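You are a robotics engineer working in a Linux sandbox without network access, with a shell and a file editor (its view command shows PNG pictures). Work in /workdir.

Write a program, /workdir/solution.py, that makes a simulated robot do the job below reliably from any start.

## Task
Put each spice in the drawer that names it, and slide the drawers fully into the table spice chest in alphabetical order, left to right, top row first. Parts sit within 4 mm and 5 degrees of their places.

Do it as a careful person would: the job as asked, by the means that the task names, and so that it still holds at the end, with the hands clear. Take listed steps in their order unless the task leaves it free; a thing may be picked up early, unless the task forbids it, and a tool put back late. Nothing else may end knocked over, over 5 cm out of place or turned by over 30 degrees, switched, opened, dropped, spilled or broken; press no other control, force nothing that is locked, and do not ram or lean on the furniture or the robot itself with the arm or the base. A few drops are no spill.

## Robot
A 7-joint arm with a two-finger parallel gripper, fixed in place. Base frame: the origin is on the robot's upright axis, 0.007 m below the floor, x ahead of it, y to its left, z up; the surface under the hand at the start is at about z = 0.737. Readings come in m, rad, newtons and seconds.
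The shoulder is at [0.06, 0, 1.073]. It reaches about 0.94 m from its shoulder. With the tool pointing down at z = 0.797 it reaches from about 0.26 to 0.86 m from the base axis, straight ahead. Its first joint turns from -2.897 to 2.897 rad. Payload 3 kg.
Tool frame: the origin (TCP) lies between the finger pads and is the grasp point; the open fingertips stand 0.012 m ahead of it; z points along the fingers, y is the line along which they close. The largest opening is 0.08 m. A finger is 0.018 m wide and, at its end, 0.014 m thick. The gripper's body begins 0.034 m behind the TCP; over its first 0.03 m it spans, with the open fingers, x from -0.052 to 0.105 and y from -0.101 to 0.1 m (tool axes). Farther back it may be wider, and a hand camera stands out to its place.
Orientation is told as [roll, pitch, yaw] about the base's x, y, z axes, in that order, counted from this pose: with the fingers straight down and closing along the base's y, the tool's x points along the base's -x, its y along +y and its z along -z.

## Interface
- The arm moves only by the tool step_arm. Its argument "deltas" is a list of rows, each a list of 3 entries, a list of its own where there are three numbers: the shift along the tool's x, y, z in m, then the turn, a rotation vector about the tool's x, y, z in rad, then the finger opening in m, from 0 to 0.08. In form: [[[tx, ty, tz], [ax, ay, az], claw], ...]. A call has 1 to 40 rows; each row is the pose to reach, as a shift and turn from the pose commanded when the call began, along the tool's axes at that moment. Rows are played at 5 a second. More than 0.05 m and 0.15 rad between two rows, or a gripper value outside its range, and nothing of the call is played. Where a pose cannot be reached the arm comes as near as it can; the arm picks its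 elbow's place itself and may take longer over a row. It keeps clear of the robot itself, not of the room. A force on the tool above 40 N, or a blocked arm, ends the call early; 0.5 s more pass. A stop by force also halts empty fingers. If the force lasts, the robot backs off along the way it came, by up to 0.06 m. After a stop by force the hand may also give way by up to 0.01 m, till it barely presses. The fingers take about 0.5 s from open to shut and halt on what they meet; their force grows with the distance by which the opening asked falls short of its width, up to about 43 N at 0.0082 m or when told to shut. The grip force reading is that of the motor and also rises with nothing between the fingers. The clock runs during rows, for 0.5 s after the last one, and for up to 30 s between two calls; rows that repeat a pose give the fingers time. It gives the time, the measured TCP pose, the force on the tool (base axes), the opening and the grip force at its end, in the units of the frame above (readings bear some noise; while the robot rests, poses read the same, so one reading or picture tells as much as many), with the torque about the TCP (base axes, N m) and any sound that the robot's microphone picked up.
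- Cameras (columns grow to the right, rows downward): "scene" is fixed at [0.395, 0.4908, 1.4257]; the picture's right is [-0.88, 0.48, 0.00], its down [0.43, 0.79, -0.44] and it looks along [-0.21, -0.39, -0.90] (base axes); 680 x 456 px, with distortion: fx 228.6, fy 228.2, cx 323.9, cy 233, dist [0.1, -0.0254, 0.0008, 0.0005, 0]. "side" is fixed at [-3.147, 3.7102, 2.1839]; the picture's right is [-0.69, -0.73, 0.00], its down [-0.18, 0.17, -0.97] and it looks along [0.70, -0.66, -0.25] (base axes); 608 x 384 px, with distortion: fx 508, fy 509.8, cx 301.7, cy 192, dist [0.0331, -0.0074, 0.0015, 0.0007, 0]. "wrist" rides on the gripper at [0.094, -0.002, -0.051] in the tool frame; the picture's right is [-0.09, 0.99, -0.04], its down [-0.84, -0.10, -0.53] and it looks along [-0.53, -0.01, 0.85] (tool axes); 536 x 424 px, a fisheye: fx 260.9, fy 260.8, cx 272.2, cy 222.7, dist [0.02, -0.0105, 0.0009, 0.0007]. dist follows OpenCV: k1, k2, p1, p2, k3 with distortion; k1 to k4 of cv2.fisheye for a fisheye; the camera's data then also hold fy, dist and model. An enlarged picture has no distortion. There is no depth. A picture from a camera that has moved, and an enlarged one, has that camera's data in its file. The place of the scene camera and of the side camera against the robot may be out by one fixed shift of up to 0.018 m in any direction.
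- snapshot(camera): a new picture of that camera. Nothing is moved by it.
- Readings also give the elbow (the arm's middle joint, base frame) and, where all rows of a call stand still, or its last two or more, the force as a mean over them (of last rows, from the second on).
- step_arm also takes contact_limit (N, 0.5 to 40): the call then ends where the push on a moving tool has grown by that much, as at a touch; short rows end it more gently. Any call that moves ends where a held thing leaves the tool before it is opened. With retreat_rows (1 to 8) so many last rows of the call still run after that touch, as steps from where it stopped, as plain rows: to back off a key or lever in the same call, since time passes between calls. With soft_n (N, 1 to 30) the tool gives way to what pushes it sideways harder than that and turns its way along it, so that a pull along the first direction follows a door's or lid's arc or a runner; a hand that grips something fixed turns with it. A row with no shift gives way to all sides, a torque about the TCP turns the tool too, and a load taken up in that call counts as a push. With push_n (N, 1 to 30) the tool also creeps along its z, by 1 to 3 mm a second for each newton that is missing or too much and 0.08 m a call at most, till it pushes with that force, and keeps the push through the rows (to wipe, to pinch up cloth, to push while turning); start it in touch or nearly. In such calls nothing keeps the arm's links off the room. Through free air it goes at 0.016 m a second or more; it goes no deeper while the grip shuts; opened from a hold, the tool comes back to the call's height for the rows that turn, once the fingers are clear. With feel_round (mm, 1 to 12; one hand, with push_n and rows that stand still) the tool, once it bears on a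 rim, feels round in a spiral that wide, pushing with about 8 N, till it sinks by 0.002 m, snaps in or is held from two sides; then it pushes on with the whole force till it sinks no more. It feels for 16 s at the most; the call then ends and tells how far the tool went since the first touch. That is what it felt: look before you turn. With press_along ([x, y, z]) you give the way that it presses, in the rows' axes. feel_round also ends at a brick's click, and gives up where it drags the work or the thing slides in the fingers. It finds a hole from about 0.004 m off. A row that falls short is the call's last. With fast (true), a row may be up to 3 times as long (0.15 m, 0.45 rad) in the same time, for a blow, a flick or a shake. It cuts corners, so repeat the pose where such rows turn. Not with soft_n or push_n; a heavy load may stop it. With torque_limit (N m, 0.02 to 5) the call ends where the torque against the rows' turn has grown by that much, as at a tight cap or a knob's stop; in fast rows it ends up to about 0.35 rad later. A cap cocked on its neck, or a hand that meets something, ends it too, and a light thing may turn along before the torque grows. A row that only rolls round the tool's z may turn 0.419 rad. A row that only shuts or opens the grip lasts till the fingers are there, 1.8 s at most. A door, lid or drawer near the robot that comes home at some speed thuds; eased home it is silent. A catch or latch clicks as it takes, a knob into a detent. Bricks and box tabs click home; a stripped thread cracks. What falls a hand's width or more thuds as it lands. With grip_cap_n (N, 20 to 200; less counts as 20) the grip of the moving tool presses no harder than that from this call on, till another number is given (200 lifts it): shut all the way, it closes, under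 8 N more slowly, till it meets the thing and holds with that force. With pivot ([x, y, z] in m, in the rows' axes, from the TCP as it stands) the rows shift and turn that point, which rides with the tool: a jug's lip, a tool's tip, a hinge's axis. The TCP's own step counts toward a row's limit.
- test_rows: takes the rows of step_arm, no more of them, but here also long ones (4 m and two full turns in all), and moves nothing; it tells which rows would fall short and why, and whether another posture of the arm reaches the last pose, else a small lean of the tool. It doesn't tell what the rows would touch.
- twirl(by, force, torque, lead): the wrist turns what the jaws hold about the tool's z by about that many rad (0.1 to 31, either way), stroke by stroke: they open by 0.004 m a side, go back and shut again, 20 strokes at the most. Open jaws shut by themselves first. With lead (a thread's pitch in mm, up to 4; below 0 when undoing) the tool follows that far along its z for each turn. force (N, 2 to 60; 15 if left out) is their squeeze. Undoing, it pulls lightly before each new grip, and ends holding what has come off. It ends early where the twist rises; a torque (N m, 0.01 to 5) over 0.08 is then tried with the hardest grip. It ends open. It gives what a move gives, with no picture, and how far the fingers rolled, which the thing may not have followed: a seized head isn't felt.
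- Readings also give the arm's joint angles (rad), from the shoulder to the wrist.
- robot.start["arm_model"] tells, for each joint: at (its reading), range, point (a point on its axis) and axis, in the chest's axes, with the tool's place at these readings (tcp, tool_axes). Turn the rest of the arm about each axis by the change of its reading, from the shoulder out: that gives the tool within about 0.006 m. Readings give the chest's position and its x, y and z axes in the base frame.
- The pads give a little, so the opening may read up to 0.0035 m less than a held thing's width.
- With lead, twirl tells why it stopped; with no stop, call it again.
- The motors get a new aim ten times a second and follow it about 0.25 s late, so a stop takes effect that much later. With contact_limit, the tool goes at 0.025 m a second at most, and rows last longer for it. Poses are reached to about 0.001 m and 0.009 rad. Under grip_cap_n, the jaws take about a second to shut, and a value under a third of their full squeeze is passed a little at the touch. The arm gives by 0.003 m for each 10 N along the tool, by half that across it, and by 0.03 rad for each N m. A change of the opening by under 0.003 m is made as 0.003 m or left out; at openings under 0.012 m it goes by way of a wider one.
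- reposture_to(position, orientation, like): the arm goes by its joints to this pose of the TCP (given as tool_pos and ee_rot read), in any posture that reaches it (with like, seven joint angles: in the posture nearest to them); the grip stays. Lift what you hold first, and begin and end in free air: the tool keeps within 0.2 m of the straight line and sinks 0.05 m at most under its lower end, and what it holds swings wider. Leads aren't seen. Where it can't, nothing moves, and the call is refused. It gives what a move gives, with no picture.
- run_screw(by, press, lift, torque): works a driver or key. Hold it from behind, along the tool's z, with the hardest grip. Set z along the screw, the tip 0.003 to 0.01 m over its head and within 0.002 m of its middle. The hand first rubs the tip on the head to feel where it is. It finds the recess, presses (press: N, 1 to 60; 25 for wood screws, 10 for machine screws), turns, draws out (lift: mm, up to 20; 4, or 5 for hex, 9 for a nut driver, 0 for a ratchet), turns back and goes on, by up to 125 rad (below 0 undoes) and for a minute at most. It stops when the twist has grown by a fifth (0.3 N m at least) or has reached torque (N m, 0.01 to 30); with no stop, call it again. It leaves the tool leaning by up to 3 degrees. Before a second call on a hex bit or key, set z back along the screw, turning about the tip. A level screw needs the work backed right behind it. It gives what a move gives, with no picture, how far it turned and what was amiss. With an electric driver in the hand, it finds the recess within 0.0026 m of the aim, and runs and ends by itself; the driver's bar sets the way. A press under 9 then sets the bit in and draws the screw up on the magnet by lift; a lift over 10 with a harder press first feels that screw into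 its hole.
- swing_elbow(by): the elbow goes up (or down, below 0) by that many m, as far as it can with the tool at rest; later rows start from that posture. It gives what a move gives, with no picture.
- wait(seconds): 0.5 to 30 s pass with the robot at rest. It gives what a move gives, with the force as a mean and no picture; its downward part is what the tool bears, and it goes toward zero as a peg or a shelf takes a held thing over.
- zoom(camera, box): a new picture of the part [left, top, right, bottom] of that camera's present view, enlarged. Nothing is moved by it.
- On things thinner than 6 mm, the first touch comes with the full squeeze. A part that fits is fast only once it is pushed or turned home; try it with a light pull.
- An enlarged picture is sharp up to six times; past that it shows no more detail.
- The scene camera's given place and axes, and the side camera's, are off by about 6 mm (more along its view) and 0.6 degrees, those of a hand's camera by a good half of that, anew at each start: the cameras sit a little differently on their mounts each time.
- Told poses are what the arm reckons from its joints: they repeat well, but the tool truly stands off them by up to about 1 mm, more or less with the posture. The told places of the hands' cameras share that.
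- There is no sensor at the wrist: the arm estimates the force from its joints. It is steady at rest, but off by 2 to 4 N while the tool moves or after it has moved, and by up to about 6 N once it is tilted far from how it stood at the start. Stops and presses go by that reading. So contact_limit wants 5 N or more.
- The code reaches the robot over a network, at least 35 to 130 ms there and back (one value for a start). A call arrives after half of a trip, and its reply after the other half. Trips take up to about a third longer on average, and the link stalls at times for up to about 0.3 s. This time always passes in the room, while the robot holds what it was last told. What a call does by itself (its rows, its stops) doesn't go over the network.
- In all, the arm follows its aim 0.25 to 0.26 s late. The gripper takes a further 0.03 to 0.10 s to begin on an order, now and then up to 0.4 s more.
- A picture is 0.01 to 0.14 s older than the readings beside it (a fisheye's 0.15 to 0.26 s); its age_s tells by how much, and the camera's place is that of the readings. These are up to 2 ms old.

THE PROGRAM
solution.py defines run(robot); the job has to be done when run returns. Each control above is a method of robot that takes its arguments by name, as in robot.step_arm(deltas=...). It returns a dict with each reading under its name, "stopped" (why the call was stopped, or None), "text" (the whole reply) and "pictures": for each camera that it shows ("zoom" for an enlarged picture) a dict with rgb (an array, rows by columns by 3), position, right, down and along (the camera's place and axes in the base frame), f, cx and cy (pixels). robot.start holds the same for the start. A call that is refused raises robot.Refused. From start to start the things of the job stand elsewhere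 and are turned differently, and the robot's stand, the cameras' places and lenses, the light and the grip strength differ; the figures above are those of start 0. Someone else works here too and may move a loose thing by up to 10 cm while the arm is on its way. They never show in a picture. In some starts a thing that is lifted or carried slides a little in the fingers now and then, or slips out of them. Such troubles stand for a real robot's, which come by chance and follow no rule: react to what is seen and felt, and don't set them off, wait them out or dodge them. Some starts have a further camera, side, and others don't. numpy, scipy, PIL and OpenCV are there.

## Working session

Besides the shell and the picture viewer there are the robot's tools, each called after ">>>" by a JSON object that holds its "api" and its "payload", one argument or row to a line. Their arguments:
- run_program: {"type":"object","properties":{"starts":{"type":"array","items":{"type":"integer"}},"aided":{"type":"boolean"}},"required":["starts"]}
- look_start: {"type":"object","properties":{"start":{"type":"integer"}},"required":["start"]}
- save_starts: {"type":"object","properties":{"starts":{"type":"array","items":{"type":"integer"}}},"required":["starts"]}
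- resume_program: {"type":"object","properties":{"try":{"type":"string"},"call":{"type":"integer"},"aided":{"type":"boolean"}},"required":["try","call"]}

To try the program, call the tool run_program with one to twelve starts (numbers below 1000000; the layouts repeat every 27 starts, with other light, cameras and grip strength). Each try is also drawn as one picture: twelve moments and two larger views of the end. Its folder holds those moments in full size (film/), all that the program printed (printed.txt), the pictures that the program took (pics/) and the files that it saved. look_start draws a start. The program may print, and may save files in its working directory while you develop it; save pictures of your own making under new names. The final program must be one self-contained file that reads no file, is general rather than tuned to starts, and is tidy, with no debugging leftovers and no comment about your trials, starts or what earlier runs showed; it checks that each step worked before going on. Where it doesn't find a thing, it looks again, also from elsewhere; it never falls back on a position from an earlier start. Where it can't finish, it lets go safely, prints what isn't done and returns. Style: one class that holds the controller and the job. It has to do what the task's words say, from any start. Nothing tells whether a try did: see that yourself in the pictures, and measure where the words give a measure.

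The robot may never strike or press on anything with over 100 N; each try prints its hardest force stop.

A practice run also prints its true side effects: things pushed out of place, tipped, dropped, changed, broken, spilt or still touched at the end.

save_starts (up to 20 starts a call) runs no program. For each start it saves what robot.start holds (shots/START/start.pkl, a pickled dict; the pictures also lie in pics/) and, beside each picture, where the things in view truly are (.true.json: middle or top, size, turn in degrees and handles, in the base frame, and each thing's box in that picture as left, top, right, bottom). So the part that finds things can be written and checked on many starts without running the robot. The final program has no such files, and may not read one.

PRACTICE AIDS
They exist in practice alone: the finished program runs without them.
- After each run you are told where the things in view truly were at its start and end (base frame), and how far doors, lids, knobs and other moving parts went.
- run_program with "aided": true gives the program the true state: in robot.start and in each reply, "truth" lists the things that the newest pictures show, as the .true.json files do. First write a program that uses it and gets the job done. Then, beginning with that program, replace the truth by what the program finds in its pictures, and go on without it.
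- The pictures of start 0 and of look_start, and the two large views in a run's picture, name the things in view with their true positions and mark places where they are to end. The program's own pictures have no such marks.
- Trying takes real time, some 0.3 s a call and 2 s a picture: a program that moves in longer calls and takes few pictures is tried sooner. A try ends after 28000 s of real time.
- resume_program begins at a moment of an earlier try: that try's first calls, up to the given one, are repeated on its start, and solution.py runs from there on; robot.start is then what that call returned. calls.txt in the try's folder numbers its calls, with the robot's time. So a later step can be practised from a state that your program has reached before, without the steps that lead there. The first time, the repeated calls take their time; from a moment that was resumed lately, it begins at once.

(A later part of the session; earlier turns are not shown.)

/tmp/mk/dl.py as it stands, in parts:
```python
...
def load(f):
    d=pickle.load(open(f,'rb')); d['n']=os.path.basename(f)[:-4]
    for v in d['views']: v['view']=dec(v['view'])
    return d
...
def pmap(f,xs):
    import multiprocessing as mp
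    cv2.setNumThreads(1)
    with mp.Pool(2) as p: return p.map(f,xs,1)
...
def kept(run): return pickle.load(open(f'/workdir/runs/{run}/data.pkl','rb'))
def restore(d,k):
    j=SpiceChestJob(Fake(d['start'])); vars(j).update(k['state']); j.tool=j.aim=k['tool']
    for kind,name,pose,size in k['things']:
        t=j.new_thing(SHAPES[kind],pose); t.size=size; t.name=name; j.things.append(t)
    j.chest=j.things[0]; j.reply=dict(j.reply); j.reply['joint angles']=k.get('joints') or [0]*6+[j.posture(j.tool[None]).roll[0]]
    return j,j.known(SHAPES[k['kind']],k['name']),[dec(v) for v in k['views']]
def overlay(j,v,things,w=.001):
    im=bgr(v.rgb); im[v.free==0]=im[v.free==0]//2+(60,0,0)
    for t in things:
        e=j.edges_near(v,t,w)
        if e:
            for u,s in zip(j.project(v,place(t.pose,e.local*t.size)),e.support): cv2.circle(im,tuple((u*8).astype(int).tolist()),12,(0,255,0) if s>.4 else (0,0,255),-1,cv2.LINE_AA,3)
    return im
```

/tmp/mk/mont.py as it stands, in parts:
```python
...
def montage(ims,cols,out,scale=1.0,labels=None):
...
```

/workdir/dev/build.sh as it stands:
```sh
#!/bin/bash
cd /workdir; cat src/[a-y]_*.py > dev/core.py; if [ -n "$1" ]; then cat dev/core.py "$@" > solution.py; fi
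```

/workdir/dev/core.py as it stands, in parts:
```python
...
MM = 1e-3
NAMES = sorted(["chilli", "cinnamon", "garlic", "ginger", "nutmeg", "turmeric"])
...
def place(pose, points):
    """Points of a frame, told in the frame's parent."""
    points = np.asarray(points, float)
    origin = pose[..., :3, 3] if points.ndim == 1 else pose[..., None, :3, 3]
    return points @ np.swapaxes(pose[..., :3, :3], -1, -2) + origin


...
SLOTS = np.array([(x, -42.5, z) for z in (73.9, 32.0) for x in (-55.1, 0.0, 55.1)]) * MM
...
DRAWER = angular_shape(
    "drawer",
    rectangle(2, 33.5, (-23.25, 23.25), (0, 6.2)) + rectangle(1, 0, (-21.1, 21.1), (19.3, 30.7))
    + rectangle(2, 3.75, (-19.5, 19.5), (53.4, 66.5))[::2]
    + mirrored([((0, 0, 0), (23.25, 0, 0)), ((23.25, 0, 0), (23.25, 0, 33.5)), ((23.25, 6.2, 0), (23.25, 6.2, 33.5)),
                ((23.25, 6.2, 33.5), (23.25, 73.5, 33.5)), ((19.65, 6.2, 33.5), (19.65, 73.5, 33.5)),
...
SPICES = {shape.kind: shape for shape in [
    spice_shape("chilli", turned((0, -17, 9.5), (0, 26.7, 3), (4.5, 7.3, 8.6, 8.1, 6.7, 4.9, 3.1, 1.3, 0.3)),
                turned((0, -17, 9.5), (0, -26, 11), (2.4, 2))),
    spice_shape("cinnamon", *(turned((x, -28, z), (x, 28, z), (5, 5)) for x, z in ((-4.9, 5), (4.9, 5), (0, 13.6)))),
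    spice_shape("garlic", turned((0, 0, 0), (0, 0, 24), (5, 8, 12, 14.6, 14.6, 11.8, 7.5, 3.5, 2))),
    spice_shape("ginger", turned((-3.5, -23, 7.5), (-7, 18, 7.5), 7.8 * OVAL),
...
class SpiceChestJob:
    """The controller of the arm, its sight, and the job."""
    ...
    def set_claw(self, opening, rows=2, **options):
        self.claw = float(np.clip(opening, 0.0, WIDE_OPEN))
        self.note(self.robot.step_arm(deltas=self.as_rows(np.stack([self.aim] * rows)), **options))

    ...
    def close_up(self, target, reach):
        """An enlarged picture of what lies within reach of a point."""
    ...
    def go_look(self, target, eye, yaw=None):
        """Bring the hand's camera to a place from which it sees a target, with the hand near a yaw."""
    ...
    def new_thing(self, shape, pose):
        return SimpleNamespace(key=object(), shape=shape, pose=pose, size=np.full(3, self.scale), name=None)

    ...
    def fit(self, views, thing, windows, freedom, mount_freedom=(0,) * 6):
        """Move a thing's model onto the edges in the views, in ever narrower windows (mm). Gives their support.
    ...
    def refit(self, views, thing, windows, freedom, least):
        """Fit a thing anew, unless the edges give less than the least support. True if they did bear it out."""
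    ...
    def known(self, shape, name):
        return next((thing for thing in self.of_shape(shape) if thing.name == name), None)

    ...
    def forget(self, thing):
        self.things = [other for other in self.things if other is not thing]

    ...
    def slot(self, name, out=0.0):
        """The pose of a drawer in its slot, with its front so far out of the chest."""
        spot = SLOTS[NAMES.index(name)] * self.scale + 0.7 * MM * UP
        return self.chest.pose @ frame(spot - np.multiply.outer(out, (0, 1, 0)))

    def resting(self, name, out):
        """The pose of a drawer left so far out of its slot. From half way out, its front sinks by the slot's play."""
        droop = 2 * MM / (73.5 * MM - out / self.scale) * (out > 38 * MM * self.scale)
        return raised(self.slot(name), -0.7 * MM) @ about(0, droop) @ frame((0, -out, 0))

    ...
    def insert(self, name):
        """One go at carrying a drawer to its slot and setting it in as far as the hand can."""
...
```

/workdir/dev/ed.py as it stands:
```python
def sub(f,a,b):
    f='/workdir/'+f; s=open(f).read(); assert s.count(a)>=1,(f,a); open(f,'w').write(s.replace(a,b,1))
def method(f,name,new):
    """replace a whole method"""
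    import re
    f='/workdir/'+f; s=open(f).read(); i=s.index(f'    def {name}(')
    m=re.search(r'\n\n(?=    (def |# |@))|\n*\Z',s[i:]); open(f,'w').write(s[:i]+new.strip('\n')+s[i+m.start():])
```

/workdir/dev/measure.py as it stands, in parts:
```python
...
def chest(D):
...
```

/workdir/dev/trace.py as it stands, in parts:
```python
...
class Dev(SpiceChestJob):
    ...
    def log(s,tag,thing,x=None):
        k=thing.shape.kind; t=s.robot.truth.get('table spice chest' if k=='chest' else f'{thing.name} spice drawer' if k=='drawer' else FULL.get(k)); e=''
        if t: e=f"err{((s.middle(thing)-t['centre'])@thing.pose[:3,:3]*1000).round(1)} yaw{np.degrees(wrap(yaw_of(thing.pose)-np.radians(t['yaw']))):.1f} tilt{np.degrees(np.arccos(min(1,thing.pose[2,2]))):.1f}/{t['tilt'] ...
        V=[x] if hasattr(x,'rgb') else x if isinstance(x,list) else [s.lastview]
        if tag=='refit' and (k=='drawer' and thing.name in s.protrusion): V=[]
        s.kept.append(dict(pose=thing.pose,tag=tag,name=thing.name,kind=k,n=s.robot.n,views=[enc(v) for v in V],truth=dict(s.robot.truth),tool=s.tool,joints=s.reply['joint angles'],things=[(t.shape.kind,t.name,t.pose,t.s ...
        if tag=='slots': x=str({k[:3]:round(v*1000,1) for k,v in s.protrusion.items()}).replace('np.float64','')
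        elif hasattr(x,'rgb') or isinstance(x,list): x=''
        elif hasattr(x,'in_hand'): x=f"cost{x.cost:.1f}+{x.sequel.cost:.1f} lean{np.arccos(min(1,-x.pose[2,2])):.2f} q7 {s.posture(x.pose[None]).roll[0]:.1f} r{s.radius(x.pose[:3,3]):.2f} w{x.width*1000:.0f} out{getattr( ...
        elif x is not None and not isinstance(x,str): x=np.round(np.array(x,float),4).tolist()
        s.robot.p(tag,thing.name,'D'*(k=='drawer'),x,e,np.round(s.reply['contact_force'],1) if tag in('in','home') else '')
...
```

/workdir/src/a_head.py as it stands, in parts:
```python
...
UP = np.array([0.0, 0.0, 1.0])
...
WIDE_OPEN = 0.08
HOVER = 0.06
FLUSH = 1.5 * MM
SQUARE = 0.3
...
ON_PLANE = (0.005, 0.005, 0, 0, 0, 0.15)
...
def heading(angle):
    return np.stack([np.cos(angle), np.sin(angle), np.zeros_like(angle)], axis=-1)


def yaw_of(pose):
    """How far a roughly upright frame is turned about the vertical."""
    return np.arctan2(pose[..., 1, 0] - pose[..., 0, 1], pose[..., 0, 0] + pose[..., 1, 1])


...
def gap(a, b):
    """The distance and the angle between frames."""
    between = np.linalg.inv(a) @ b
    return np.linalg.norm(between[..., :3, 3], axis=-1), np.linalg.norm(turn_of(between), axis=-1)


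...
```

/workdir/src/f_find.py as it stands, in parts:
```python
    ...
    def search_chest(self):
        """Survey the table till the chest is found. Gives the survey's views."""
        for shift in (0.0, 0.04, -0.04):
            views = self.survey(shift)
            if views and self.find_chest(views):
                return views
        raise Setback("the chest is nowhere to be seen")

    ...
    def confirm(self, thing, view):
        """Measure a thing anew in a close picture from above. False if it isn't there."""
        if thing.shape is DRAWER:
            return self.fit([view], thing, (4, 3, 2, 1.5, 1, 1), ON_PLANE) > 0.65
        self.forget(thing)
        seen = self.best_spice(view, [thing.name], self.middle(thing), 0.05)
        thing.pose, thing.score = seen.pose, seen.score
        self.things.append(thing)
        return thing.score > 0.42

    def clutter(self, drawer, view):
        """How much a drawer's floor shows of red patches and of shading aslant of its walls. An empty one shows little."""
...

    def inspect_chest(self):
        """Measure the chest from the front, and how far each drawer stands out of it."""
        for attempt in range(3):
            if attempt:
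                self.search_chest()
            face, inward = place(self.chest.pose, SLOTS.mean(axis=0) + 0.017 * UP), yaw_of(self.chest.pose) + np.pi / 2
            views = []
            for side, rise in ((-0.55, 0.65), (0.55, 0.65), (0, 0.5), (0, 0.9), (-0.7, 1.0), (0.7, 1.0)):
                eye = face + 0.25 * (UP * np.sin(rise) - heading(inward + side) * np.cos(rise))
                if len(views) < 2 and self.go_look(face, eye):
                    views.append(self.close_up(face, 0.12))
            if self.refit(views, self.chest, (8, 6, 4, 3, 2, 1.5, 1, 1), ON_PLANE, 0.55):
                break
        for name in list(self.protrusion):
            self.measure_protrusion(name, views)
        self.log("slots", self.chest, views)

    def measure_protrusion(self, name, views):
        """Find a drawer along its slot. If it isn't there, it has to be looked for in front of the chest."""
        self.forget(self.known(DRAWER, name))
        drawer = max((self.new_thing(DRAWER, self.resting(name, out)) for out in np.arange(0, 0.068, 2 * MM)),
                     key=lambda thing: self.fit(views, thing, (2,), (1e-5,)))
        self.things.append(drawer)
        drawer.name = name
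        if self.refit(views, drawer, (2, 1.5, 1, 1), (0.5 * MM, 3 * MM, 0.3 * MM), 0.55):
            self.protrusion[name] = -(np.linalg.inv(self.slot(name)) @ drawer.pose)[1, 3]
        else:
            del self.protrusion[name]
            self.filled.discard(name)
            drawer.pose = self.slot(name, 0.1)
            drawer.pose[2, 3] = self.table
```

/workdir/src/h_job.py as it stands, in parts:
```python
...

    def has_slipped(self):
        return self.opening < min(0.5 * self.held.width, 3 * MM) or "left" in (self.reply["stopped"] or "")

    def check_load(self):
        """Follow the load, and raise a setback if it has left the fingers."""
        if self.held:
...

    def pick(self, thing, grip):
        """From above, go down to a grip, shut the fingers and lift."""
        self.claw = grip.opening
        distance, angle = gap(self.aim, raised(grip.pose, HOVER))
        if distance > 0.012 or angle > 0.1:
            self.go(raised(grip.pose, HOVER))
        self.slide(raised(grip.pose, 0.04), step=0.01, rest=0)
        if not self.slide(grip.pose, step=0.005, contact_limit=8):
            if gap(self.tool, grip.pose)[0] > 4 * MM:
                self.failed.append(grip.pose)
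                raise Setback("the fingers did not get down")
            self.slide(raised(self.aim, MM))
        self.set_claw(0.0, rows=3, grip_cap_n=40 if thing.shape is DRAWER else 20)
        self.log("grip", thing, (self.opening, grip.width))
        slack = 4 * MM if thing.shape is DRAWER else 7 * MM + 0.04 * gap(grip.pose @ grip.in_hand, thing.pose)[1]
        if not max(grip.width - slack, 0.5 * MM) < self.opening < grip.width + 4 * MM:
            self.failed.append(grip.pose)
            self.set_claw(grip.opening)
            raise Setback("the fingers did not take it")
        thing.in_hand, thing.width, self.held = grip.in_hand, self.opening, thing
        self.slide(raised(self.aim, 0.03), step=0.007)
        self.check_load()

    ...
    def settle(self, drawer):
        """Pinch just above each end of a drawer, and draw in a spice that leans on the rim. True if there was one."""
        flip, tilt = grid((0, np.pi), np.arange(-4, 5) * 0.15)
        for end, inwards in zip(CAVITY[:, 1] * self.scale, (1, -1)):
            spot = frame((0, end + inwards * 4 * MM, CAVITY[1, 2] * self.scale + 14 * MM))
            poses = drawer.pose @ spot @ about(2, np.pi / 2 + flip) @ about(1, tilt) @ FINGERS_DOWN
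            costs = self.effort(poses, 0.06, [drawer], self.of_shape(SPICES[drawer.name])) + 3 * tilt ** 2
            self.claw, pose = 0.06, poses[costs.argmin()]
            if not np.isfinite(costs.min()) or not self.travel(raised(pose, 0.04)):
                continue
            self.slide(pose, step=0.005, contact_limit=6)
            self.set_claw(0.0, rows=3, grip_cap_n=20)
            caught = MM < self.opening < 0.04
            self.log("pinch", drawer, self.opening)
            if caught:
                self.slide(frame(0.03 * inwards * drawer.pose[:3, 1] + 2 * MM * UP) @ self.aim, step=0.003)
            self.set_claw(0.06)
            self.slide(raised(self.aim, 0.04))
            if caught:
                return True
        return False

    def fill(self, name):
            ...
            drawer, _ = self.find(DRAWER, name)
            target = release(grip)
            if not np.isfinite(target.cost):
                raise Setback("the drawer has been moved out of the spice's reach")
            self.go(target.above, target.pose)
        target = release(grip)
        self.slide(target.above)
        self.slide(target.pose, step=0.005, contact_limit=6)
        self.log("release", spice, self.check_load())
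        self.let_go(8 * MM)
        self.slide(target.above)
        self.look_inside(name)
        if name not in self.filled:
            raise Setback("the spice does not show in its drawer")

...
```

```bash
cd /workdir && cat > solution.py <<'EOF'
import numpy as np
from scipy.spatial.transform import Rotation as R
def run(robot):
    Z=[0,0,0]
    def show(w,r): print(w,[r.get(k) for k in('time','opening','gripper_force','contact_force','stopped')],[l for l in r['text'].split('\n') if 'sound' in l])
    for w in (.058,.050):
        r=robot.step_arm(deltas=[[Z,Z,w]]*3,grip_cap_n=20); show(w,r)
    def mv(d,rv,w,n):
        nonlocal r
        M=R.from_euler('xyz',r['ee_rot']).as_matrix()@np.diag([-1,1,-1])
        r=robot.step_arm(deltas=[[(M.T@d*min(k,n)/n).tolist(),(M.T@rv*min(k,n)/n).tolist(),w] for k in range(1,n+2)]); show(w,r)
    mv([0,0,.02],Z,.05,4); mv([-.13,-.06,0],Z,.05,12); mv([0,0,-.0195],Z,.05,5); mv(Z,Z,.08,2); mv([0,0,.04],Z,.08,4); mv([0.004,0.009,0],[0,0,-1.57],.08,14); mv([0,0,-.04],Z,.06,8)
    for w in (0,0,0):
        r=robot.step_arm(deltas=[[Z,Z,w]]*3,grip_cap_n=20); show(w,r)
EOF
```

```text
(no output)
```

>>> {"api": "resume_program", "payload": {
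  "try": "023_start40",
  "call": 121
}}

```text
start 40: the program ran to its end; ended at 195 s after 12 calls; force stops 0; side effects: sc cinnamon is still touched; picture: runs/027_start40/film.png
truly, at the start (base frame, m): chilli spice drawer middle [0.508, -0.276, 0.745], turned -23.0 degrees; dried chilli middle [0.764, 0.382, 0.746], turned 131.0 degrees; cinnamon spice drawer middle [0.553, 0.539, 0.745], turned -110.0 degrees; cinnamon bundle middle [0.797, 0.021, 0.736], turned 67.0 degrees; garlic spice drawer middle [0.564, 0.025, 0.745], turned -162.0 degrees; small garlic bulb middle [0.648, -0.29, 0.741], turned -128.0 degrees; ginger spice drawer middle [0.484, 0.135, 0.745], turned -124.0 degrees; ginger root middle [0.597, 0.319, 0.736], turned -58.0 degrees; nutmeg spice drawer middle [0.558, 0.451, 0.745], turned -139.0 degrees; large nutmeg middle [0.49, 0.209, 0.737], turned -66.0 degrees; turmeric spice drawer middle [0.458, -0.051, 0.745], turned -48.0 degrees; turmeric finger middle [0.612, 0.094, 0.735], turned 167.0 degrees
truly, at the end (base frame, m): chilli spice drawer middle [0.508, -0.276, 0.745], turned -23.0 degrees; cinnamon spice drawer middle [0.553, 0.539, 0.745], turned -110.0 degrees; garlic spice drawer middle [0.564, 0.025, 0.745], turned -162.0 degrees; small garlic bulb middle [0.648, -0.29, 0.741], turned -128.0 degrees; ginger spice drawer middle [0.484, 0.135, 0.745], turned -124.0 degrees; ginger root middle [0.597, 0.319, 0.736], turned -58.0 degrees; nutmeg spice drawer middle [0.558, 0.451, 0.745], turned -139.0 degrees; large nutmeg middle [0.49, 0.209, 0.737], turned -66.0 degrees; turmeric spice drawer middle [0.458, -0.051, 0.745], turned -48.0 degrees; turmeric finger middle [0.612, 0.094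, 0.735], turned 167.0 degrees; beech spice board middle [0.757, -0.105, 0.734], turned -110.0 degrees; table spice chest middle [0.697, 0.151, 0.787], turned -45.0 degrees; oak spice board middle [0.76, 0.388, 0.734], turned -117.0 degrees
0.058 [172.6, 0.0581, 0.0, [0.2, 1.1, 0.2], None] []
0.05 [174.0, 0.0521, 11.5, [0.4, 1.0, 0.5], None] []
0.05 [175.6, 0.0521, 11.1, [0.0, 1.1, -0.3], None] []
0.05 [178.7, 0.0521, 11.1, [0.5, 1.6, 0.4], None] []
0.05 [180.5, 0.0521, 11.5, [0.0, 0.6, 0.8], None] []
0.08 [181.9, 0.0799, 0.0, [0.1, 0.6, 0.8], None] []
0.08 [183.5, 0.0799, 0.0, [0.3, 0.6, -0.6], None] []
0.08 [187.1, 0.0799, 0.1, [0.4, 1.2, -1.1], None] []
0.06 [189.5, 0.0591, 0.0, [0.4, 1.7, 0.5], None] []
0 [192.2, 0.0178, 18.2, [0.8, 1.3, -0.4], None] []
0 [193.4, 0.0178, 18.7, [0.8, 1.3, -0.4], None] []
0 [194.6, 0.0178, 17.5, [0.8, 1.2, -0.4], None] []
```

```bash
cd /workdir && sed -i 's/^    for w in (0,0,0):/    for w in (0,0,0):\n        CAP=26/; $ s/grip_cap_n=20/grip_cap_n=CAP/' solution.py && tail -4 solution.py
```

```text
    mv([0,0,.02],Z,.05,4); mv([-.13,-.06,0],Z,.05,12); mv([0,0,-.0195],Z,.05,5); mv(Z,Z,.08,2); mv([0,0,.04],Z,.08,4); mv([0.004,0.009,0],[0,0,-1.57],.08,14); mv([0,0,-.04],Z,.06,8)
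    for w in (0,0,0):
        CAP=26
        r=robot.step_arm(deltas=[[Z,Z,w]]*3,grip_cap_n=CAP); show(w,r)
```

>>> {"api": "resume_program", "payload": {
  "try": "023_start40",
  "call": 121
}}

```text
start 40: the program ran to its end; ended at 194 s after 12 calls; force stops 0; side effects: sc cinnamon broken; sc cinnamon is still touched; picture: runs/028_start40/film.png
truly, at the start (base frame, m): chilli spice drawer middle [0.508, -0.276, 0.745], turned -23.0 degrees; dried chilli middle [0.764, 0.382, 0.746], turned 131.0 degrees; cinnamon spice drawer middle [0.553, 0.539, 0.745], turned -110.0 degrees; cinnamon bundle middle [0.797, 0.021, 0.736], turned 67.0 degrees; garlic spice drawer middle [0.564, 0.025, 0.745], turned -162.0 degrees; small garlic bulb middle [0.648, -0.29, 0.741], turned -128.0 degrees; ginger spice drawer middle [0.484, 0.135, 0.745], turned -124.0 degrees; ginger root middle [0.597, 0.319, 0.736], turned -58.0 degrees; nutmeg spice drawer middle [0.558, 0.451, 0.745], turned -139.0 degrees; large nutmeg middle [0.49, 0.209, 0.737], turned -66.0 degrees; turmeric spice drawer middle [0.458, -0.051, 0.745], turned -48.0 degrees; turmeric finger middle [0.612, 0.094, 0.735], turned 167.0 degrees
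truly, at the end (base frame, m): chilli spice drawer middle [0.508, -0.276, 0.745], turned -23.0 degrees; cinnamon spice drawer middle [0.553, 0.539, 0.745], turned -110.0 degrees; garlic spice drawer middle [0.564, 0.025, 0.745], turned -162.0 degrees; small garlic bulb middle [0.648, -0.29, 0.741], turned -128.0 degrees; ginger spice drawer middle [0.484, 0.135, 0.745], turned -124.0 degrees; ginger root middle [0.597, 0.319, 0.736], turned -58.0 degrees; nutmeg spice drawer middle [0.558, 0.451, 0.745], turned -139.0 degrees; large nutmeg middle [0.49, 0.209, 0.737], turned -66.0 degrees; turmeric spice drawer middle [0.458, -0.051, 0.745], turned -48.0 degrees; turmeric finger middle [0.612, 0.094, 0.735], turned 167.0 degrees; beech spice board middle [0.757, -0.105, 0.734], turned -110.0 degrees; table spice chest middle [0.697, 0.151, 0.787], turned -45.0 degrees; oak spice board middle [0.76, 0.388, 0.734], turned -117.0 degrees
0.058 [172.6, 0.0581, 0.0, [0.2, 1.1, 0.2], None] []
0.05 [174.0, 0.0521, 11.5, [0.4, 1.0, 0.5], None] []
0.05 [175.6, 0.0521, 11.1, [0.0, 1.1, -0.3], None] []
0.05 [178.7, 0.0521, 11.1, [0.5, 1.6, 0.4], None] []
0.05 [180.5, 0.0521, 11.5, [0.0, 0.6, 0.8], None] []
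0.08 [181.9, 0.0799, 0.0, [0.1, 0.6, 0.8], None] []
0.08 [183.5, 0.0799, 0.0, [0.5, 0.9, -0.5], None] []
0.08 [187.1, 0.0799, 0.1, [0.1, 1.1, -1.2], None] []
0.06 [189.4, 0.0591, 0.1, [0.9, 1.9, 0.6], None] []
0 [192.0, 0.0162, 22.6, [0.8, 2.0, 0.5], None] []
0 [193.2, 0.0162, 22.4, [0.8, 2.0, 0.5], None] []
0 [194.4, 0.0162, 22.0, [0.8, 2.0, 0.6], None] []
```

```bash
cd /workdir && python - <<'EOF'
import sys; sys.path.insert(0,'dev')
from dl import *
d=kept('023_start41'); ims=[];L=[]
for k in d['kept']:
    if k['tag']=='slots' and k['n'] in(262,287,325):
        j,t,V=restore(d,k)
        dr=j.new_thing(DRAWER,j.resting('chilli',0)); j.forget(j.known(DRAWER,'chilli'))
        for v in V: ims.append(overlay(j,v,[dr])); L.append(f"{k['n']} {j.fit([v],dr,(1,),(1e-5,)):.2f} noise {v.noise:.1f}")
montage(ims,3,'view/a.png',1,L)
EOF
grep -h " refit .* D " runs/01[6-8]*/log.txt runs/02*/log.txt | awk '{print $5}' | sort -n | head -30 | tr '\n' ' '
```

```text
0.2782 0.5351 0.5996 0.6356 0.6385 0.6512 0.6554 0.6609 0.6651 0.6708 0.673 0.6752 0.6788 0.6791 0.6802 0.6829 0.6861 0.687 0.69 0.6904 0.6912 0.6923 0.6949 0.6954 0.696 0.6973 0.6976 0.6988 0.6991 0.7035 
```

View /workdir/view/a.png

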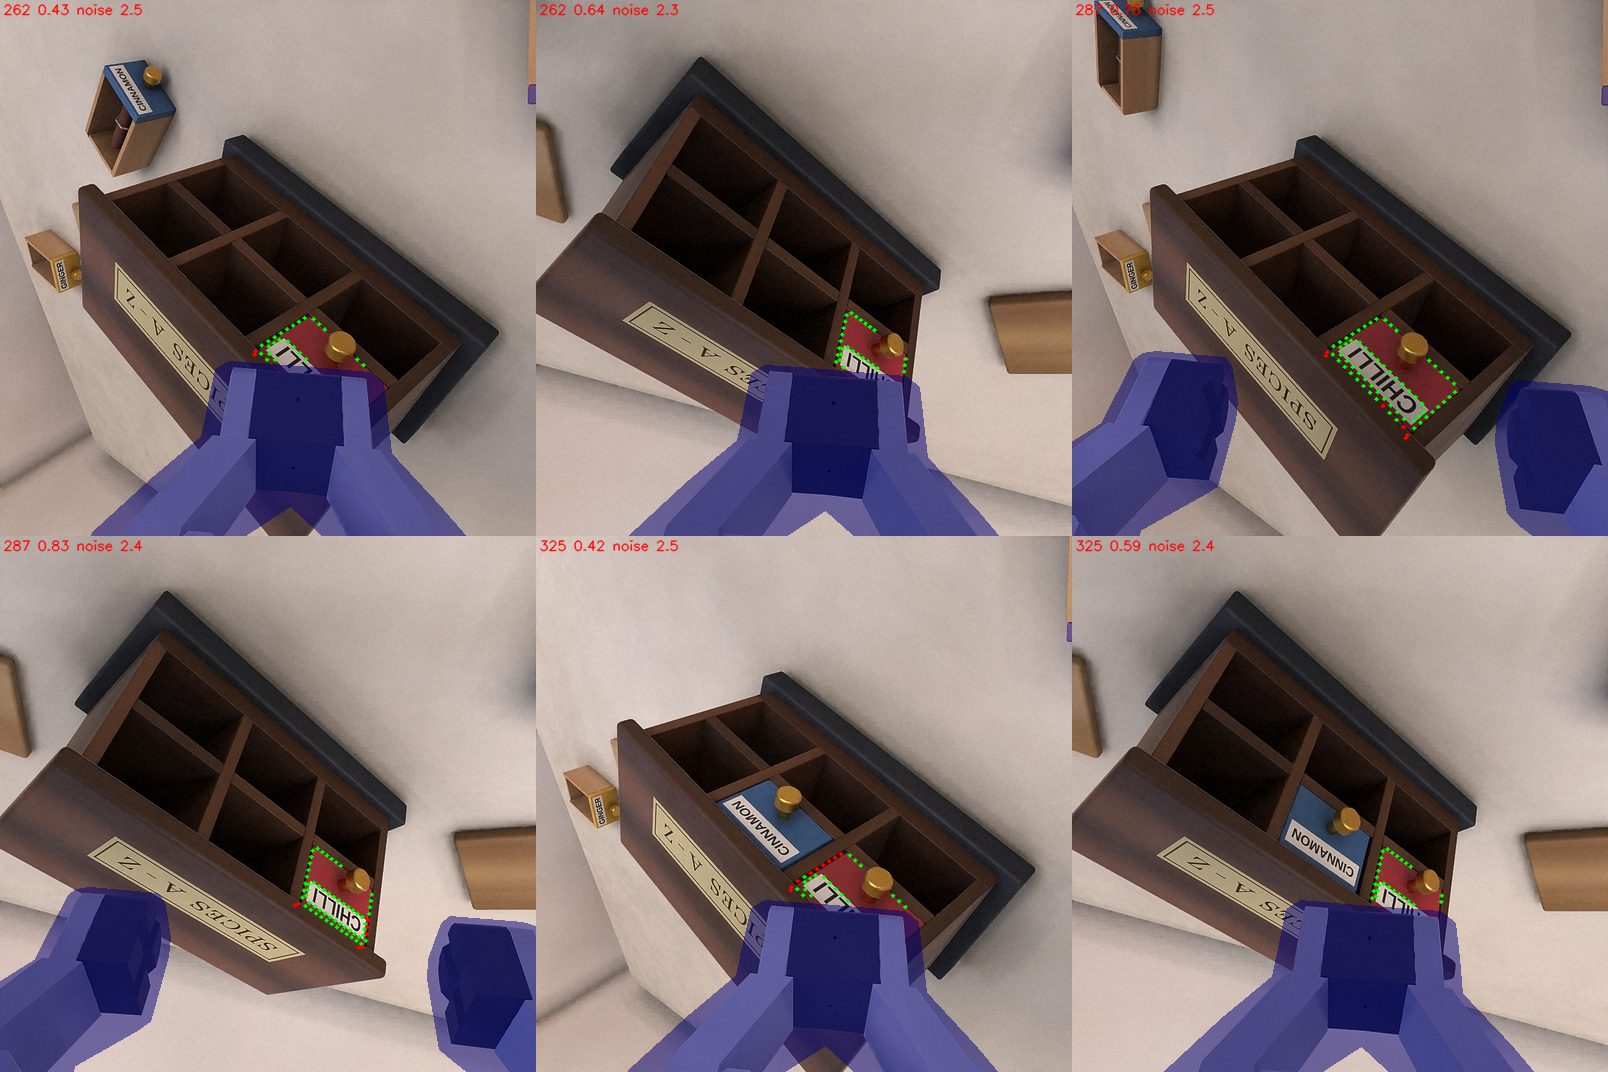

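```bash
cd /workdir && cat > dev/t_slot.py <<'EOF'
from dl import *
SpiceChestJob.log=lambda *a:None
def one(f):
    try: d=pickle.load(open(f,'rb'))
    except Exception: return []
    out=[]
    for k in [k for k in d['kept'] if k['tag']=='slots'][::3]:
        j,t,V=restore(d,k)
        for name in NAMES:
            tr=k['truth'][f'{name} spice drawer']; loc=place(np.linalg.inv(j.slot(name)),tr['centre']); there=abs(loc[0])<.005 and abs(loc[2]-.017)<.006
            old=j.known(DRAWER,name); j.forget(old)
            dr=max((j.new_thing(DRAWER,j.resting(name,o)) for o in np.arange(0,.068,2*MM)),key=lambda t:j.fit(V,t,(2,),(1e-5,)))
            s=j.fit(V,dr,(2,1.5,1,1),(.5*MM,3*MM,.3*MM))
            out.append((f.split('/')[-2],k['n'],name,there,s,-(np.linalg.inv(j.slot(name))@dr.pose)[1,3]))
            if old: j.things.append(old)
    return out
R=sum(pmap(one,sorted(glob.glob('/workdir/runs/01[7-8]*/data.pkl')+glob.glob('/workdir/runs/02[0-3]*/data.pkl'))),[])
print(len(R))
for r in sorted([r for r in R if not r[3]],key=lambda r:-r[4])[:8]: print(r)
for r in sorted([r for r in R if r[3]],key=lambda r:r[4])[:8]: print(r)
print(np.percentile([r[4] for r in R if not r[3]],(50,90,99)))
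EOF
time python dev/t_slot.py | sed 's/np.float64//g'
```

```text
948
('023_start39', 298, 'cinnamon', np.False_, (0.8583483507146418), (0.030822889321537372))
('020_start29', 435, 'nutmeg', np.False_, (0.8489287502233526), (0.04191434304232594))
('017_start20', 545, 'turmeric', np.False_, (0.8469779395119592), (0.04103011020891212))
('017_start20', 339, 'cinnamon', np.False_, (0.8459285584754899), (0.030695867198515803))
('018_start24', 353, 'garlic', np.False_, (0.8403814051871387), (-0.00033876502916296847))
('020_start29', 324, 'chilli', np.False_, (0.8349688083959801), (-0.0004176888215486896))
('020_start29', 324, 'cinnamon', np.False_, (0.8327701482712803), (0.03189273008388771))
('023_start39', 345, 'garlic', np.False_, (0.8327530279247751), (0.00015361367902250178))
('022_start35', 484, 'turmeric', np.True_, (0.6384582821198244), (3.047179214177298e-06))
('023_start41', 1599, 'chilli', np.True_, (0.6535371803452704), (-0.0005055225339969383))
('023_start41', 1874, 'chilli', np.True_, (0.6542310521381491), (-0.0005035788700509247))
('023_start44', 491, 'turmeric', np.True_, (0.6553604210744028), (-0.00018885430452175722))
('023_start41', 1044, 'chilli', np.True_, (0.656857110317157), (-0.000257941760039182))
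('017_start16', 471, 'turmeric', np.True_, (0.6651254004758188), (4.775067702295077e-05))
('022_start36', 354, 'garlic', np.True_, (0.6787707968529869), (0.00012467047384123742))
('023_start41', 1320, 'chilli', np.True_, (0.6798905696338079), (-0.0007104315773417413))
[0.3479 0.401  0.8365]
real	2m23.923s
user	4m38.981s
sys	0m1.310s
```

```bash
cd /workdir && python - <<'EOF'
import sys; sys.path.insert(0,'dev')
from ed import *
method('src/f_find.py','inspect_chest','''    def front_views(self):
        """Yield close pictures of the chest's front from one side after another, taken with the fingers open."""
        face, inward = place(self.chest.pose, SLOTS.mean(axis=0) + 0.017 * UP), yaw_of(self.chest.pose) + np.pi / 2
        for side, rise in ((-0.55, 0.65), (0.55, 0.65), (0, 0.5), (0, 0.9), (-0.7, 1.0), (0.7, 1.0)):
            if self.go_look(face, face + 0.25 * (UP * np.sin(rise) - heading(inward + side) * np.cos(rise))):
                if self.claw < WIDE_OPEN:
                    self.set_claw(WIDE_OPEN)
                yield self.close_up(face, 0.12)

    def inspect_chest(self):
        """Measure the chest from the front, and how far each drawer stands out of it."""
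        for attempt in range(3):
            if attempt:
                self.search_chest()
            more_views = self.front_views()
            views = list(islice(more_views, 2))
            if self.refit(views, self.chest, (8, 6, 4, 3, 2, 1.5, 1, 1), ON_PLANE, 0.55):
                break
        expected = [name for name in NAMES if name in self.protrusion or not self.known(DRAWER, name)]
        unseen = [name for name in expected if not self.measure_protrusion(name, views)]
        if unseen:
            views = list(islice(more_views, 2))
        for name in unseen:
            if not self.measure_protrusion(name, views):
                self.protrusion.pop(name, None)
                self.filled.discard(name)
        self.log("slots", self.chest, views)
''')
method('src/f_find.py','measure_protrusion','''    def measure_protrusion(self, name, views):
        """Find a drawer along its slot. False if it isn't there; it is then expected in front of the chest."""
        self.forget(self.known(DRAWER, name))
        drawer = max((self.new_thing(DRAWER, self.resting(name, out)) for out in np.arange(0, 0.068, 2 * MM)),
                     key=lambda thing: self.fit(views, thing, (2,), (1e-5,)))
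        self.things.append(drawer)
        drawer.name = name
        if self.refit(views, drawer, (2, 1.5, 1, 1), (0.5 * MM, 3 * MM, 0.3 * MM), 0.53):
            self.protrusion[name] = -(np.linalg.inv(self.slot(name)) @ drawer.pose)[1, 3]
            return True
        drawer.pose = self.slot(name, 0.1)
        drawer.pose[2, 3] = self.table
        return False
''')
method('src/h_job.py','has_slipped','''    def has_slipped(self):
        """Whether the fingers have closed up to the opening asked, or the robot tells that the load has left."""
        squeeze, at_first = self.opening - self.claw, self.held.width - self.claw
        return squeeze < min(0.3 * at_first, 3 * MM) or "left" in (self.reply["stopped"] or "")
''')
sub('src/h_job.py','''    def pick(self, thing, grip):''','''    def pinch(self, width):
        """Shut the fingers step by step from about a width till they press lightly: dried spices are brittle."""
        for opening in np.arange(width + MM, -CLAW_STEP, -CLAW_STEP):
            self.set_claw(opening, grip_cap_n=20)
            if self.reply["gripper_force"] > LIGHT_PINCH:
                break

    def pick(self, thing, grip):''')
sub('src/h_job.py','''        self.set_claw(0.0, rows=3, grip_cap_n=40 if thing.shape is DRAWER else 20)
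        self.log("grip", thing, (self.opening, grip.width))
        slack = 4 * MM if thing.shape is DRAWER else 7 * MM + 0.04 * gap(grip.pose @ grip.in_hand, thing.pose)[1]
        if not max(grip.width - slack, 0.5 * MM) < self.opening < grip.width + 4 * MM:
''','''        if thing.shape is DRAWER:
            self.set_claw(0.0, rows=3, grip_cap_n=40)
            slack = 4 * MM
        else:
            self.pinch(grip.width)
            slack = 7 * MM + 0.04 * gap(grip.pose @ grip.in_hand, thing.pose)[1]
        self.log("grip", thing, (self.opening, grip.width, self.claw, self.reply["gripper_force"]))
        if not max(grip.width - slack, 0.5 * MM) < self.opening < grip.width + 5 * MM:
''')
sub('src/h_job.py','''            self.set_claw(0.0, rows=3, grip_cap_n=20)
            caught''','''            self.pinch(np.ptp(SPICES[drawer.name].bounds[:, 0]) * self.scale)
            caught''')
sub('src/h_job.py','self.log("release", spice, self.check_load())','self.log("release", spice, (self.opening, self.reply["gripper_force"]))')
sub('src/a_head.py','HOVER = 0.06\n','CLAW_STEP = 3.1 * MM\nLIGHT_PINCH = 4.5\nHOVER = 0.06\n')
EOF
dev/build.sh dev/trace.py; sed -i 's/np.arccos(min(1,thing.pose\[2,2\]))/np.arccos(np.clip(thing.pose[2,2],-1,1))/' dev/trace.py; dev/build.sh dev/trace.py; python -c "import solution"
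```

```text
(no output)
```

>>> {"api": "run_program", "payload": {
  "starts": [40,41,45,46,47,48,49],
  "aided": true
}}

```text
start 40: the program ran to its end; ended at 984 s after 664 calls; force stops 0; side effects: none; picture: runs/029_start40/film.png
truly, at the start (base frame, m): chilli spice drawer middle [0.508, -0.276, 0.745], turned -23.0 degrees; dried chilli middle [0.764, 0.382, 0.746], turned 131.0 degrees; cinnamon spice drawer middle [0.553, 0.539, 0.745], turned -110.0 degrees; cinnamon bundle middle [0.797, 0.021, 0.736], turned 67.0 degrees; garlic spice drawer middle [0.564, 0.025, 0.745], turned -162.0 degrees; small garlic bulb middle [0.648, -0.29, 0.741], turned -128.0 degrees; ginger spice drawer middle [0.484, 0.135, 0.745], turned -124.0 degrees; ginger root middle [0.597, 0.319, 0.736], turned -58.0 degrees; nutmeg spice drawer middle [0.558, 0.451, 0.745], turned -139.0 degrees; large nutmeg middle [0.49, 0.209, 0.737], turned -66.0 degrees; turmeric spice drawer middle [0.458, -0.051, 0.745], turned -48.0 degrees; turmeric finger middle [0.612, 0.094, 0.735], turned 167.0 degrees
truly, at the end (base frame, m): chilli spice drawer middle [0.651, 0.184, 0.818], turned -46.0 degrees; cinnamon spice drawer middle [0.69, 0.144, 0.818], turned -46.0 degrees; garlic spice drawer middle [0.728, 0.105, 0.818], turned -46.0 degrees; ginger spice drawer middle [0.651, 0.184, 0.776], turned -46.0 degrees; nutmeg spice drawer middle [0.691, 0.144, 0.776], turned -46.0 degrees; turmeric spice drawer middle [0.728, 0.106, 0.776], turned -46.0 degrees; table spice chest middle [0.697, 0.152, 0.787], turned -46.0 degrees
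chilli: it slipped out of the fingers
chilli: the chilli is nowhere to be seen
cpu 99 MB 313

start 41: the program ran to its end; ended at 911 s after 586 calls; force stops 0; side effects: none; picture: runs/029_start41/film.png
truly, at the start (base frame, m): chilli spice drawer middle [0.488, -0.154, 0.751], turned -95.0 degrees; dried chilli middle [0.738, 0.333, 0.75], turned -174.0 degrees; cinnamon spice drawer middle [0.571, -0.063, 0.751], turned -150.0 degrees; cinnamon bundle middle [0.516, -0.253, 0.743], turned 147.0 degrees; garlic spice drawer middle [0.74, 0.531, 0.751], turned -99.0 degrees; small garlic bulb middle [0.46, 0.047, 0.746], turned -132.0 degrees; ginger spice drawer middle [0.704, -0.35, 0.751], turned 157.0 degrees; ginger root middle [0.744, 0.257, 0.751], turned 58.0 degrees; nutmeg spice drawer middle [0.582, 0.256, 0.751], turned 83.0 degrees; large nutmeg middle [0.553, 0.178, 0.743], turned -13.0 degrees; turmeric spice drawer middle [0.4, 0.311, 0.751], turned -56.0 degrees; turmeric finger middle [0.777, -0.169, 0.741], turned -104.0 degrees; table spice chest middle [0.697, 0.092, 0.793], turned -127.0 degrees; beech spice board middle [0.695, -0.165, 0.739], turned 80.0 degrees
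truly, at the end (base frame, m): chilli spice drawer middle [0.722, 0.142, 0.824], turned -127.0 degrees; cinnamon spice drawer middle [0.689, 0.098, 0.824], turned -127.0 degrees; garlic spice drawer middle [0.656, 0.055, 0.824], turned -127.0 degrees; ginger spice drawer middle [0.722, 0.141, 0.782], turned -127.0 degrees; nutmeg spice drawer middle [0.689, 0.098, 0.782], turned -127.0 degrees; turmeric spice drawer middle [0.656, 0.055, 0.782], turned -127.0 degrees; table spice chest middle [0.697, 0.092, 0.793], turned -127.0 degrees
chilli: it slipped out of the fingers
chilli: it is not where it was
cpu 104 MB 305

start 45: the program ran to its end; ended at 2072 s after 1505 calls; force stops 0; side effects: none; picture: runs/029_start45/film.png
truly, at the start (base frame, m): chilli spice drawer middle [0.613, -0.202, 0.755], turned -83.0 degrees; dried chilli middle [0.744, 0.468, 0.754], turned 123.0 degrees; cinnamon spice drawer middle [0.605, -0.111, 0.755], turned -77.0 degrees; cinnamon bundle middle [0.633, 0.071, 0.747], turned -36.0 degrees; garlic spice drawer middle [0.487, 0.364, 0.755], turned 85.0 degrees; small garlic bulb middle [0.842, 0.04, 0.748], turned -137.0 degrees; ginger spice drawer middle [0.485, 0.109, 0.755], turned -153.0 degrees; ginger root middle [0.542, 0.612, 0.745], turned -141.0 degrees; nutmeg spice drawer middle [0.537, 0.528, 0.755], turned 88.0 degrees; large nutmeg middle [0.649, 0.596, 0.747], turned 99.0 degrees; turmeric spice drawer middle [0.531, 0.28, 0.755], turned 148.0 degrees; turmeric finger middle [0.622, 0.161, 0.745], turned 141.0 degrees; table spice chest middle [0.727, 0.184, 0.8], turned -81.0 degrees
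truly, at the end (base frame, m): chilli spice drawer middle [0.707, 0.241, 0.833], turned -81.0 degrees; cinnamon spice drawer middle [0.716, 0.182, 0.833], turned -81.0 degrees; garlic spice drawer middle [0.725, 0.125, 0.833], turned -81.0 degrees; ginger spice drawer middle [0.707, 0.241, 0.788], turned -81.0 degrees; nutmeg spice drawer middle [0.716, 0.183, 0.788], turned -81.0 degrees; turmeric spice drawer middle [0.725, 0.126, 0.788], turned -81.0 degrees; turmeric finger middle [0.554, 0.229, 0.744], turned 99.0 degrees; table spice chest middle [0.727, 0.184, 0.8], turned -81.0 degrees
ginger: it slipped out of the fingers
ginger: the ginger is nowhere to be seen
ginger: it slipped out of the fingers
ginger: the ginger is nowhere to be seen
ginger: the ginger is nowhere to be seen
ginger: the ginger is nowhere to be seen
ginger: the ginger is nowhere to be seen
ginger: the ginger is nowhere to be seen
ginger: the ginger is nowhere to be seen
turmeric: it slipped out of the fingers
Not done: fill the ginger drawer
cpu 168 MB 340

start 46: the program ran to its end; ended at 1537 s after 1060 calls; force stops 0; side effects: none; picture: runs/029_start46/film.png
truly, at the start (base frame, m): chilli spice drawer middle [0.602, -0.116, 0.739], turned -112.0 degrees; dried chilli middle [0.712, 0.317, 0.738], turned 142.0 degrees; cinnamon spice drawer middle [0.564, -0.256, 0.739], turned 27.0 degrees; cinnamon bundle middle [0.821, -0.134, 0.731], turned -163.0 degrees; garlic spice drawer middle [0.565, 0.378, 0.739], turned 88.0 degrees; small garlic bulb middle [0.58, -0.015, 0.734], turned -169.0 degrees; ginger spice drawer middle [0.592, 0.135, 0.739], turned 101.0 degrees; ginger root middle [0.823, 0.181, 0.729], turned -49.0 degrees; nutmeg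 spice drawer middle [0.66, -0.44, 0.739], turned -87.0 degrees; large nutmeg middle [0.645, 0.026, 0.731], turned 42.0 degrees; turmeric spice drawer middle [0.462, 0.2, 0.739], turned -91.0 degrees; turmeric finger middle [0.744, -0.354, 0.729], turned -80.0 degrees
truly, at the end (base frame, m): chilli spice drawer middle [0.713, 0.086, 0.815], turned -72.0 degrees; dried chilli middle [0.393, -0.346, 0.729], turned 44.0 degrees; cinnamon spice drawer middle [0.731, 0.031, 0.815], turned -72.0 degrees; garlic spice drawer middle [0.748, -0.023, 0.815], turned -72.0 degrees; ginger spice drawer middle [0.713, 0.086, 0.771], turned -72.0 degrees; nutmeg spice drawer middle [0.731, 0.031, 0.771], turned -72.0 degrees; turmeric spice drawer middle [0.748, -0.023, 0.771], turned -72.0 degrees; table spice chest middle [0.741, 0.035, 0.783], turned -72.0 degrees
chilli: it slipped out of the fingers
chilli: the chilli is nowhere to be seen
chilli: the chilli drawer is nowhere to be seen
chilli: the fingers did not take it
chilli: it is not where it was
chilli: the spice lies otherwise than it seemed
chilli: the spice lies otherwise than it seemed
chilli: the spice lies otherwise than it seemed
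chilli: the spice lies otherwise than it seemed
Not done: fill the chilli drawer
cpu 128 MB 320

start 47: the program ran to its end; ended at 1812 s after 1341 calls; force stops 0; side effects: none; picture: runs/029_start47/film.png
truly, at the start (base frame, m): chilli spice drawer middle [0.59, -0.331, 0.747], turned -104.0 degrees; dried chilli middle [0.774, 0.325, 0.748], turned -167.0 degrees; cinnamon spice drawer middle [0.595, -0.221, 0.747], turned 84.0 degrees; cinnamon bundle middle [0.798, -0.19, 0.745], turned 69.0 degrees; garlic spice drawer middle [0.46, 0.494, 0.747], turned 127.0 degrees; small garlic bulb middle [0.712, -0.35, 0.743], turned -34.0 degrees; ginger spice drawer middle [0.507, 0.3, 0.747], turned 20.0 degrees; ginger root middle [0.845, 0.387, 0.738], turned 45.0 degrees; nutmeg spice drawer middle [0.617, 0.139, 0.747], turned 178.0 degrees; large nutmeg middle [0.823, 0.205, 0.74], turned 105.0 degrees; turmeric spice drawer middle [0.512, -0.02, 0.747], turned 159.0 degrees; turmeric finger middle [0.573, -0.413, 0.738], turned 122.0 degrees
truly, at the end (base frame, m): chilli spice drawer middle [0.721, 0.096, 0.822], turned -89.0 degrees; cinnamon spice drawer middle [0.721, 0.041, 0.822], turned -89.0 degrees; garlic spice drawer middle [0.722, -0.015, 0.822], turned -89.0 degrees; small garlic bulb middle [0.785, 0.406, 0.754], turned 62.0 degrees; ginger spice drawer middle [0.721, 0.096, 0.779], turned -89.0 degrees; nutmeg spice drawer middle [0.721, 0.039, 0.779], turned -89.0 degrees; turmeric spice drawer middle [0.722, -0.015, 0.779], turned -89.0 degrees; table spice chest middle [0.732, 0.04, 0.791], turned -89.0 degrees
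garlic: it slipped out of the fingers
garlic: the garlic is nowhere to be seen
garlic: the garlic is nowhere to be seen
garlic: the garlic is nowhere to be seen
garlic: the garlic is nowhere to be seen
garlic: the garlic is nowhere to be seen
garlic: the garlic is nowhere to be seen
garlic: the garlic is nowhere to be seen
garlic: the garlic is nowhere to be seen
Not done: fill the garlic drawer
cpu 166 MB 349

start 48: the program ran to its end; ended at 1743 s after 1223 calls; force stops 0; side effects: none; picture: runs/029_start48/film.png
truly, at the start (base frame, m): chilli spice drawer middle [0.405, 0.274, 0.747], turned 66.0 degrees; dried chilli middle [0.769, 0.317, 0.748], turned -137.0 degrees; cinnamon spice drawer middle [0.49, 0.089, 0.747], turned 99.0 degrees; cinnamon bundle middle [0.613, -0.28, 0.74], turned 95.0 degrees; garlic spice drawer middle [0.495, -0.167, 0.747], turned -23.0 degrees; small garlic bulb middle [0.498, -0.317, 0.743], turned 146.0 degrees; ginger spice drawer middle [0.678, -0.388, 0.747], turned -87.0 degrees; ginger root middle [0.826, 0.422, 0.738], turned 104.0 degrees; nutmeg spice drawer middle [0.513, 0.544, 0.747], turned 1.0 degrees; large nutmeg middle [0.644, 0.508, 0.74], turned -56.0 degrees; turmeric spice drawer middle [0.614, 0.211, 0.747], turned 106.0 degrees; turmeric finger middle [0.804, -0.215, 0.738], turned -7.0 degrees; table spice chest middle [0.695, 0.075, 0.79], turned -137.0 degrees; beech spice board middle [0.716, -0.177, 0.736], turned 96.0 degrees
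truly, at the end (base frame, m): chilli spice drawer middle [0.728, 0.12, 0.821], turned -137.0 degrees; dried chilli middle [0.653, -0.244, 0.738], turned 98.0 degrees; cinnamon spice drawer middle [0.688, 0.083, 0.821], turned -137.0 degrees; garlic spice drawer middle [0.647, 0.045, 0.821], turned -137.0 degrees; ginger spice drawer middle [0.728, 0.12, 0.779], turned -137.0 degrees; nutmeg spice drawer middle [0.688, 0.083, 0.779], turned -137.0 degrees; turmeric spice drawer middle [0.648, 0.046, 0.779], turned -137.0 degrees; table spice chest middle [0.695, 0.075, 0.79], turned -137.0 degrees
chilli: it slipped out of the fingers
chilli: the chilli is nowhere to be seen
chilli: it slipped out of the fingers
chilli: the chilli is nowhere to be seen
chilli: it slipped out of the fingers
chilli: the chilli is nowhere to be seen
chilli: it slipped out of the fingers
chilli: the chilli is nowhere to be seen
chilli: it slipped out of the fingers
Not done: fill the chilli drawer
cpu 171 MB 318

start 49: the program ran to its end; ended at 747 s after 476 calls; force stops 0; side effects: none; picture: runs/029_start49/film.png
truly, at the start (base frame, m): chilli spice drawer middle [0.436, 0.321, 0.755], turned -172.0 degrees; dried chilli middle [0.765, 0.272, 0.755], turned -73.0 degrees; cinnamon spice drawer middle [0.598, 0.357, 0.755], turned 1.0 degrees; cinnamon bundle middle [0.815, -0.177, 0.747], turned 42.0 degrees; garlic spice drawer middle [0.594, -0.436, 0.755], turned 105.0 degrees; small garlic bulb middle [0.708, -0.327, 0.751], turned -75.0 degrees; ginger spice drawer middle [0.537, 0.031, 0.755], turned -132.0 degrees; ginger root middle [0.5, 0.13, 0.746], turned 73.0 degrees; nutmeg spice drawer middle [0.521, -0.177, 0.755], turned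 81.0 degrees; large nutmeg middle [0.563, 0.474, 0.747], turned -1.0 degrees; turmeric spice drawer middle [0.525, 0.185, 0.755], turned 66.0 degrees; turmeric finger middle [0.627, -0.082, 0.745], turned 110.0 degrees
truly, at the end (base frame, m): chilli spice drawer middle [0.68, 0.06, 0.833], turned -43.0 degrees; cinnamon spice drawer middle [0.723, 0.02, 0.833], turned -43.0 degrees; garlic spice drawer middle [0.766, -0.019, 0.833], turned -43.0 degrees; ginger spice drawer middle [0.68, 0.06, 0.789], turned -43.0 degrees; nutmeg spice drawer middle [0.723, 0.021, 0.789], turned -43.0 degrees; turmeric spice drawer middle [0.765, -0.019, 0.789], turned -43.0 degrees; table spice chest middle [0.73, 0.029, 0.8], turned -43.0 degrees
cpu 78 MB 297
```

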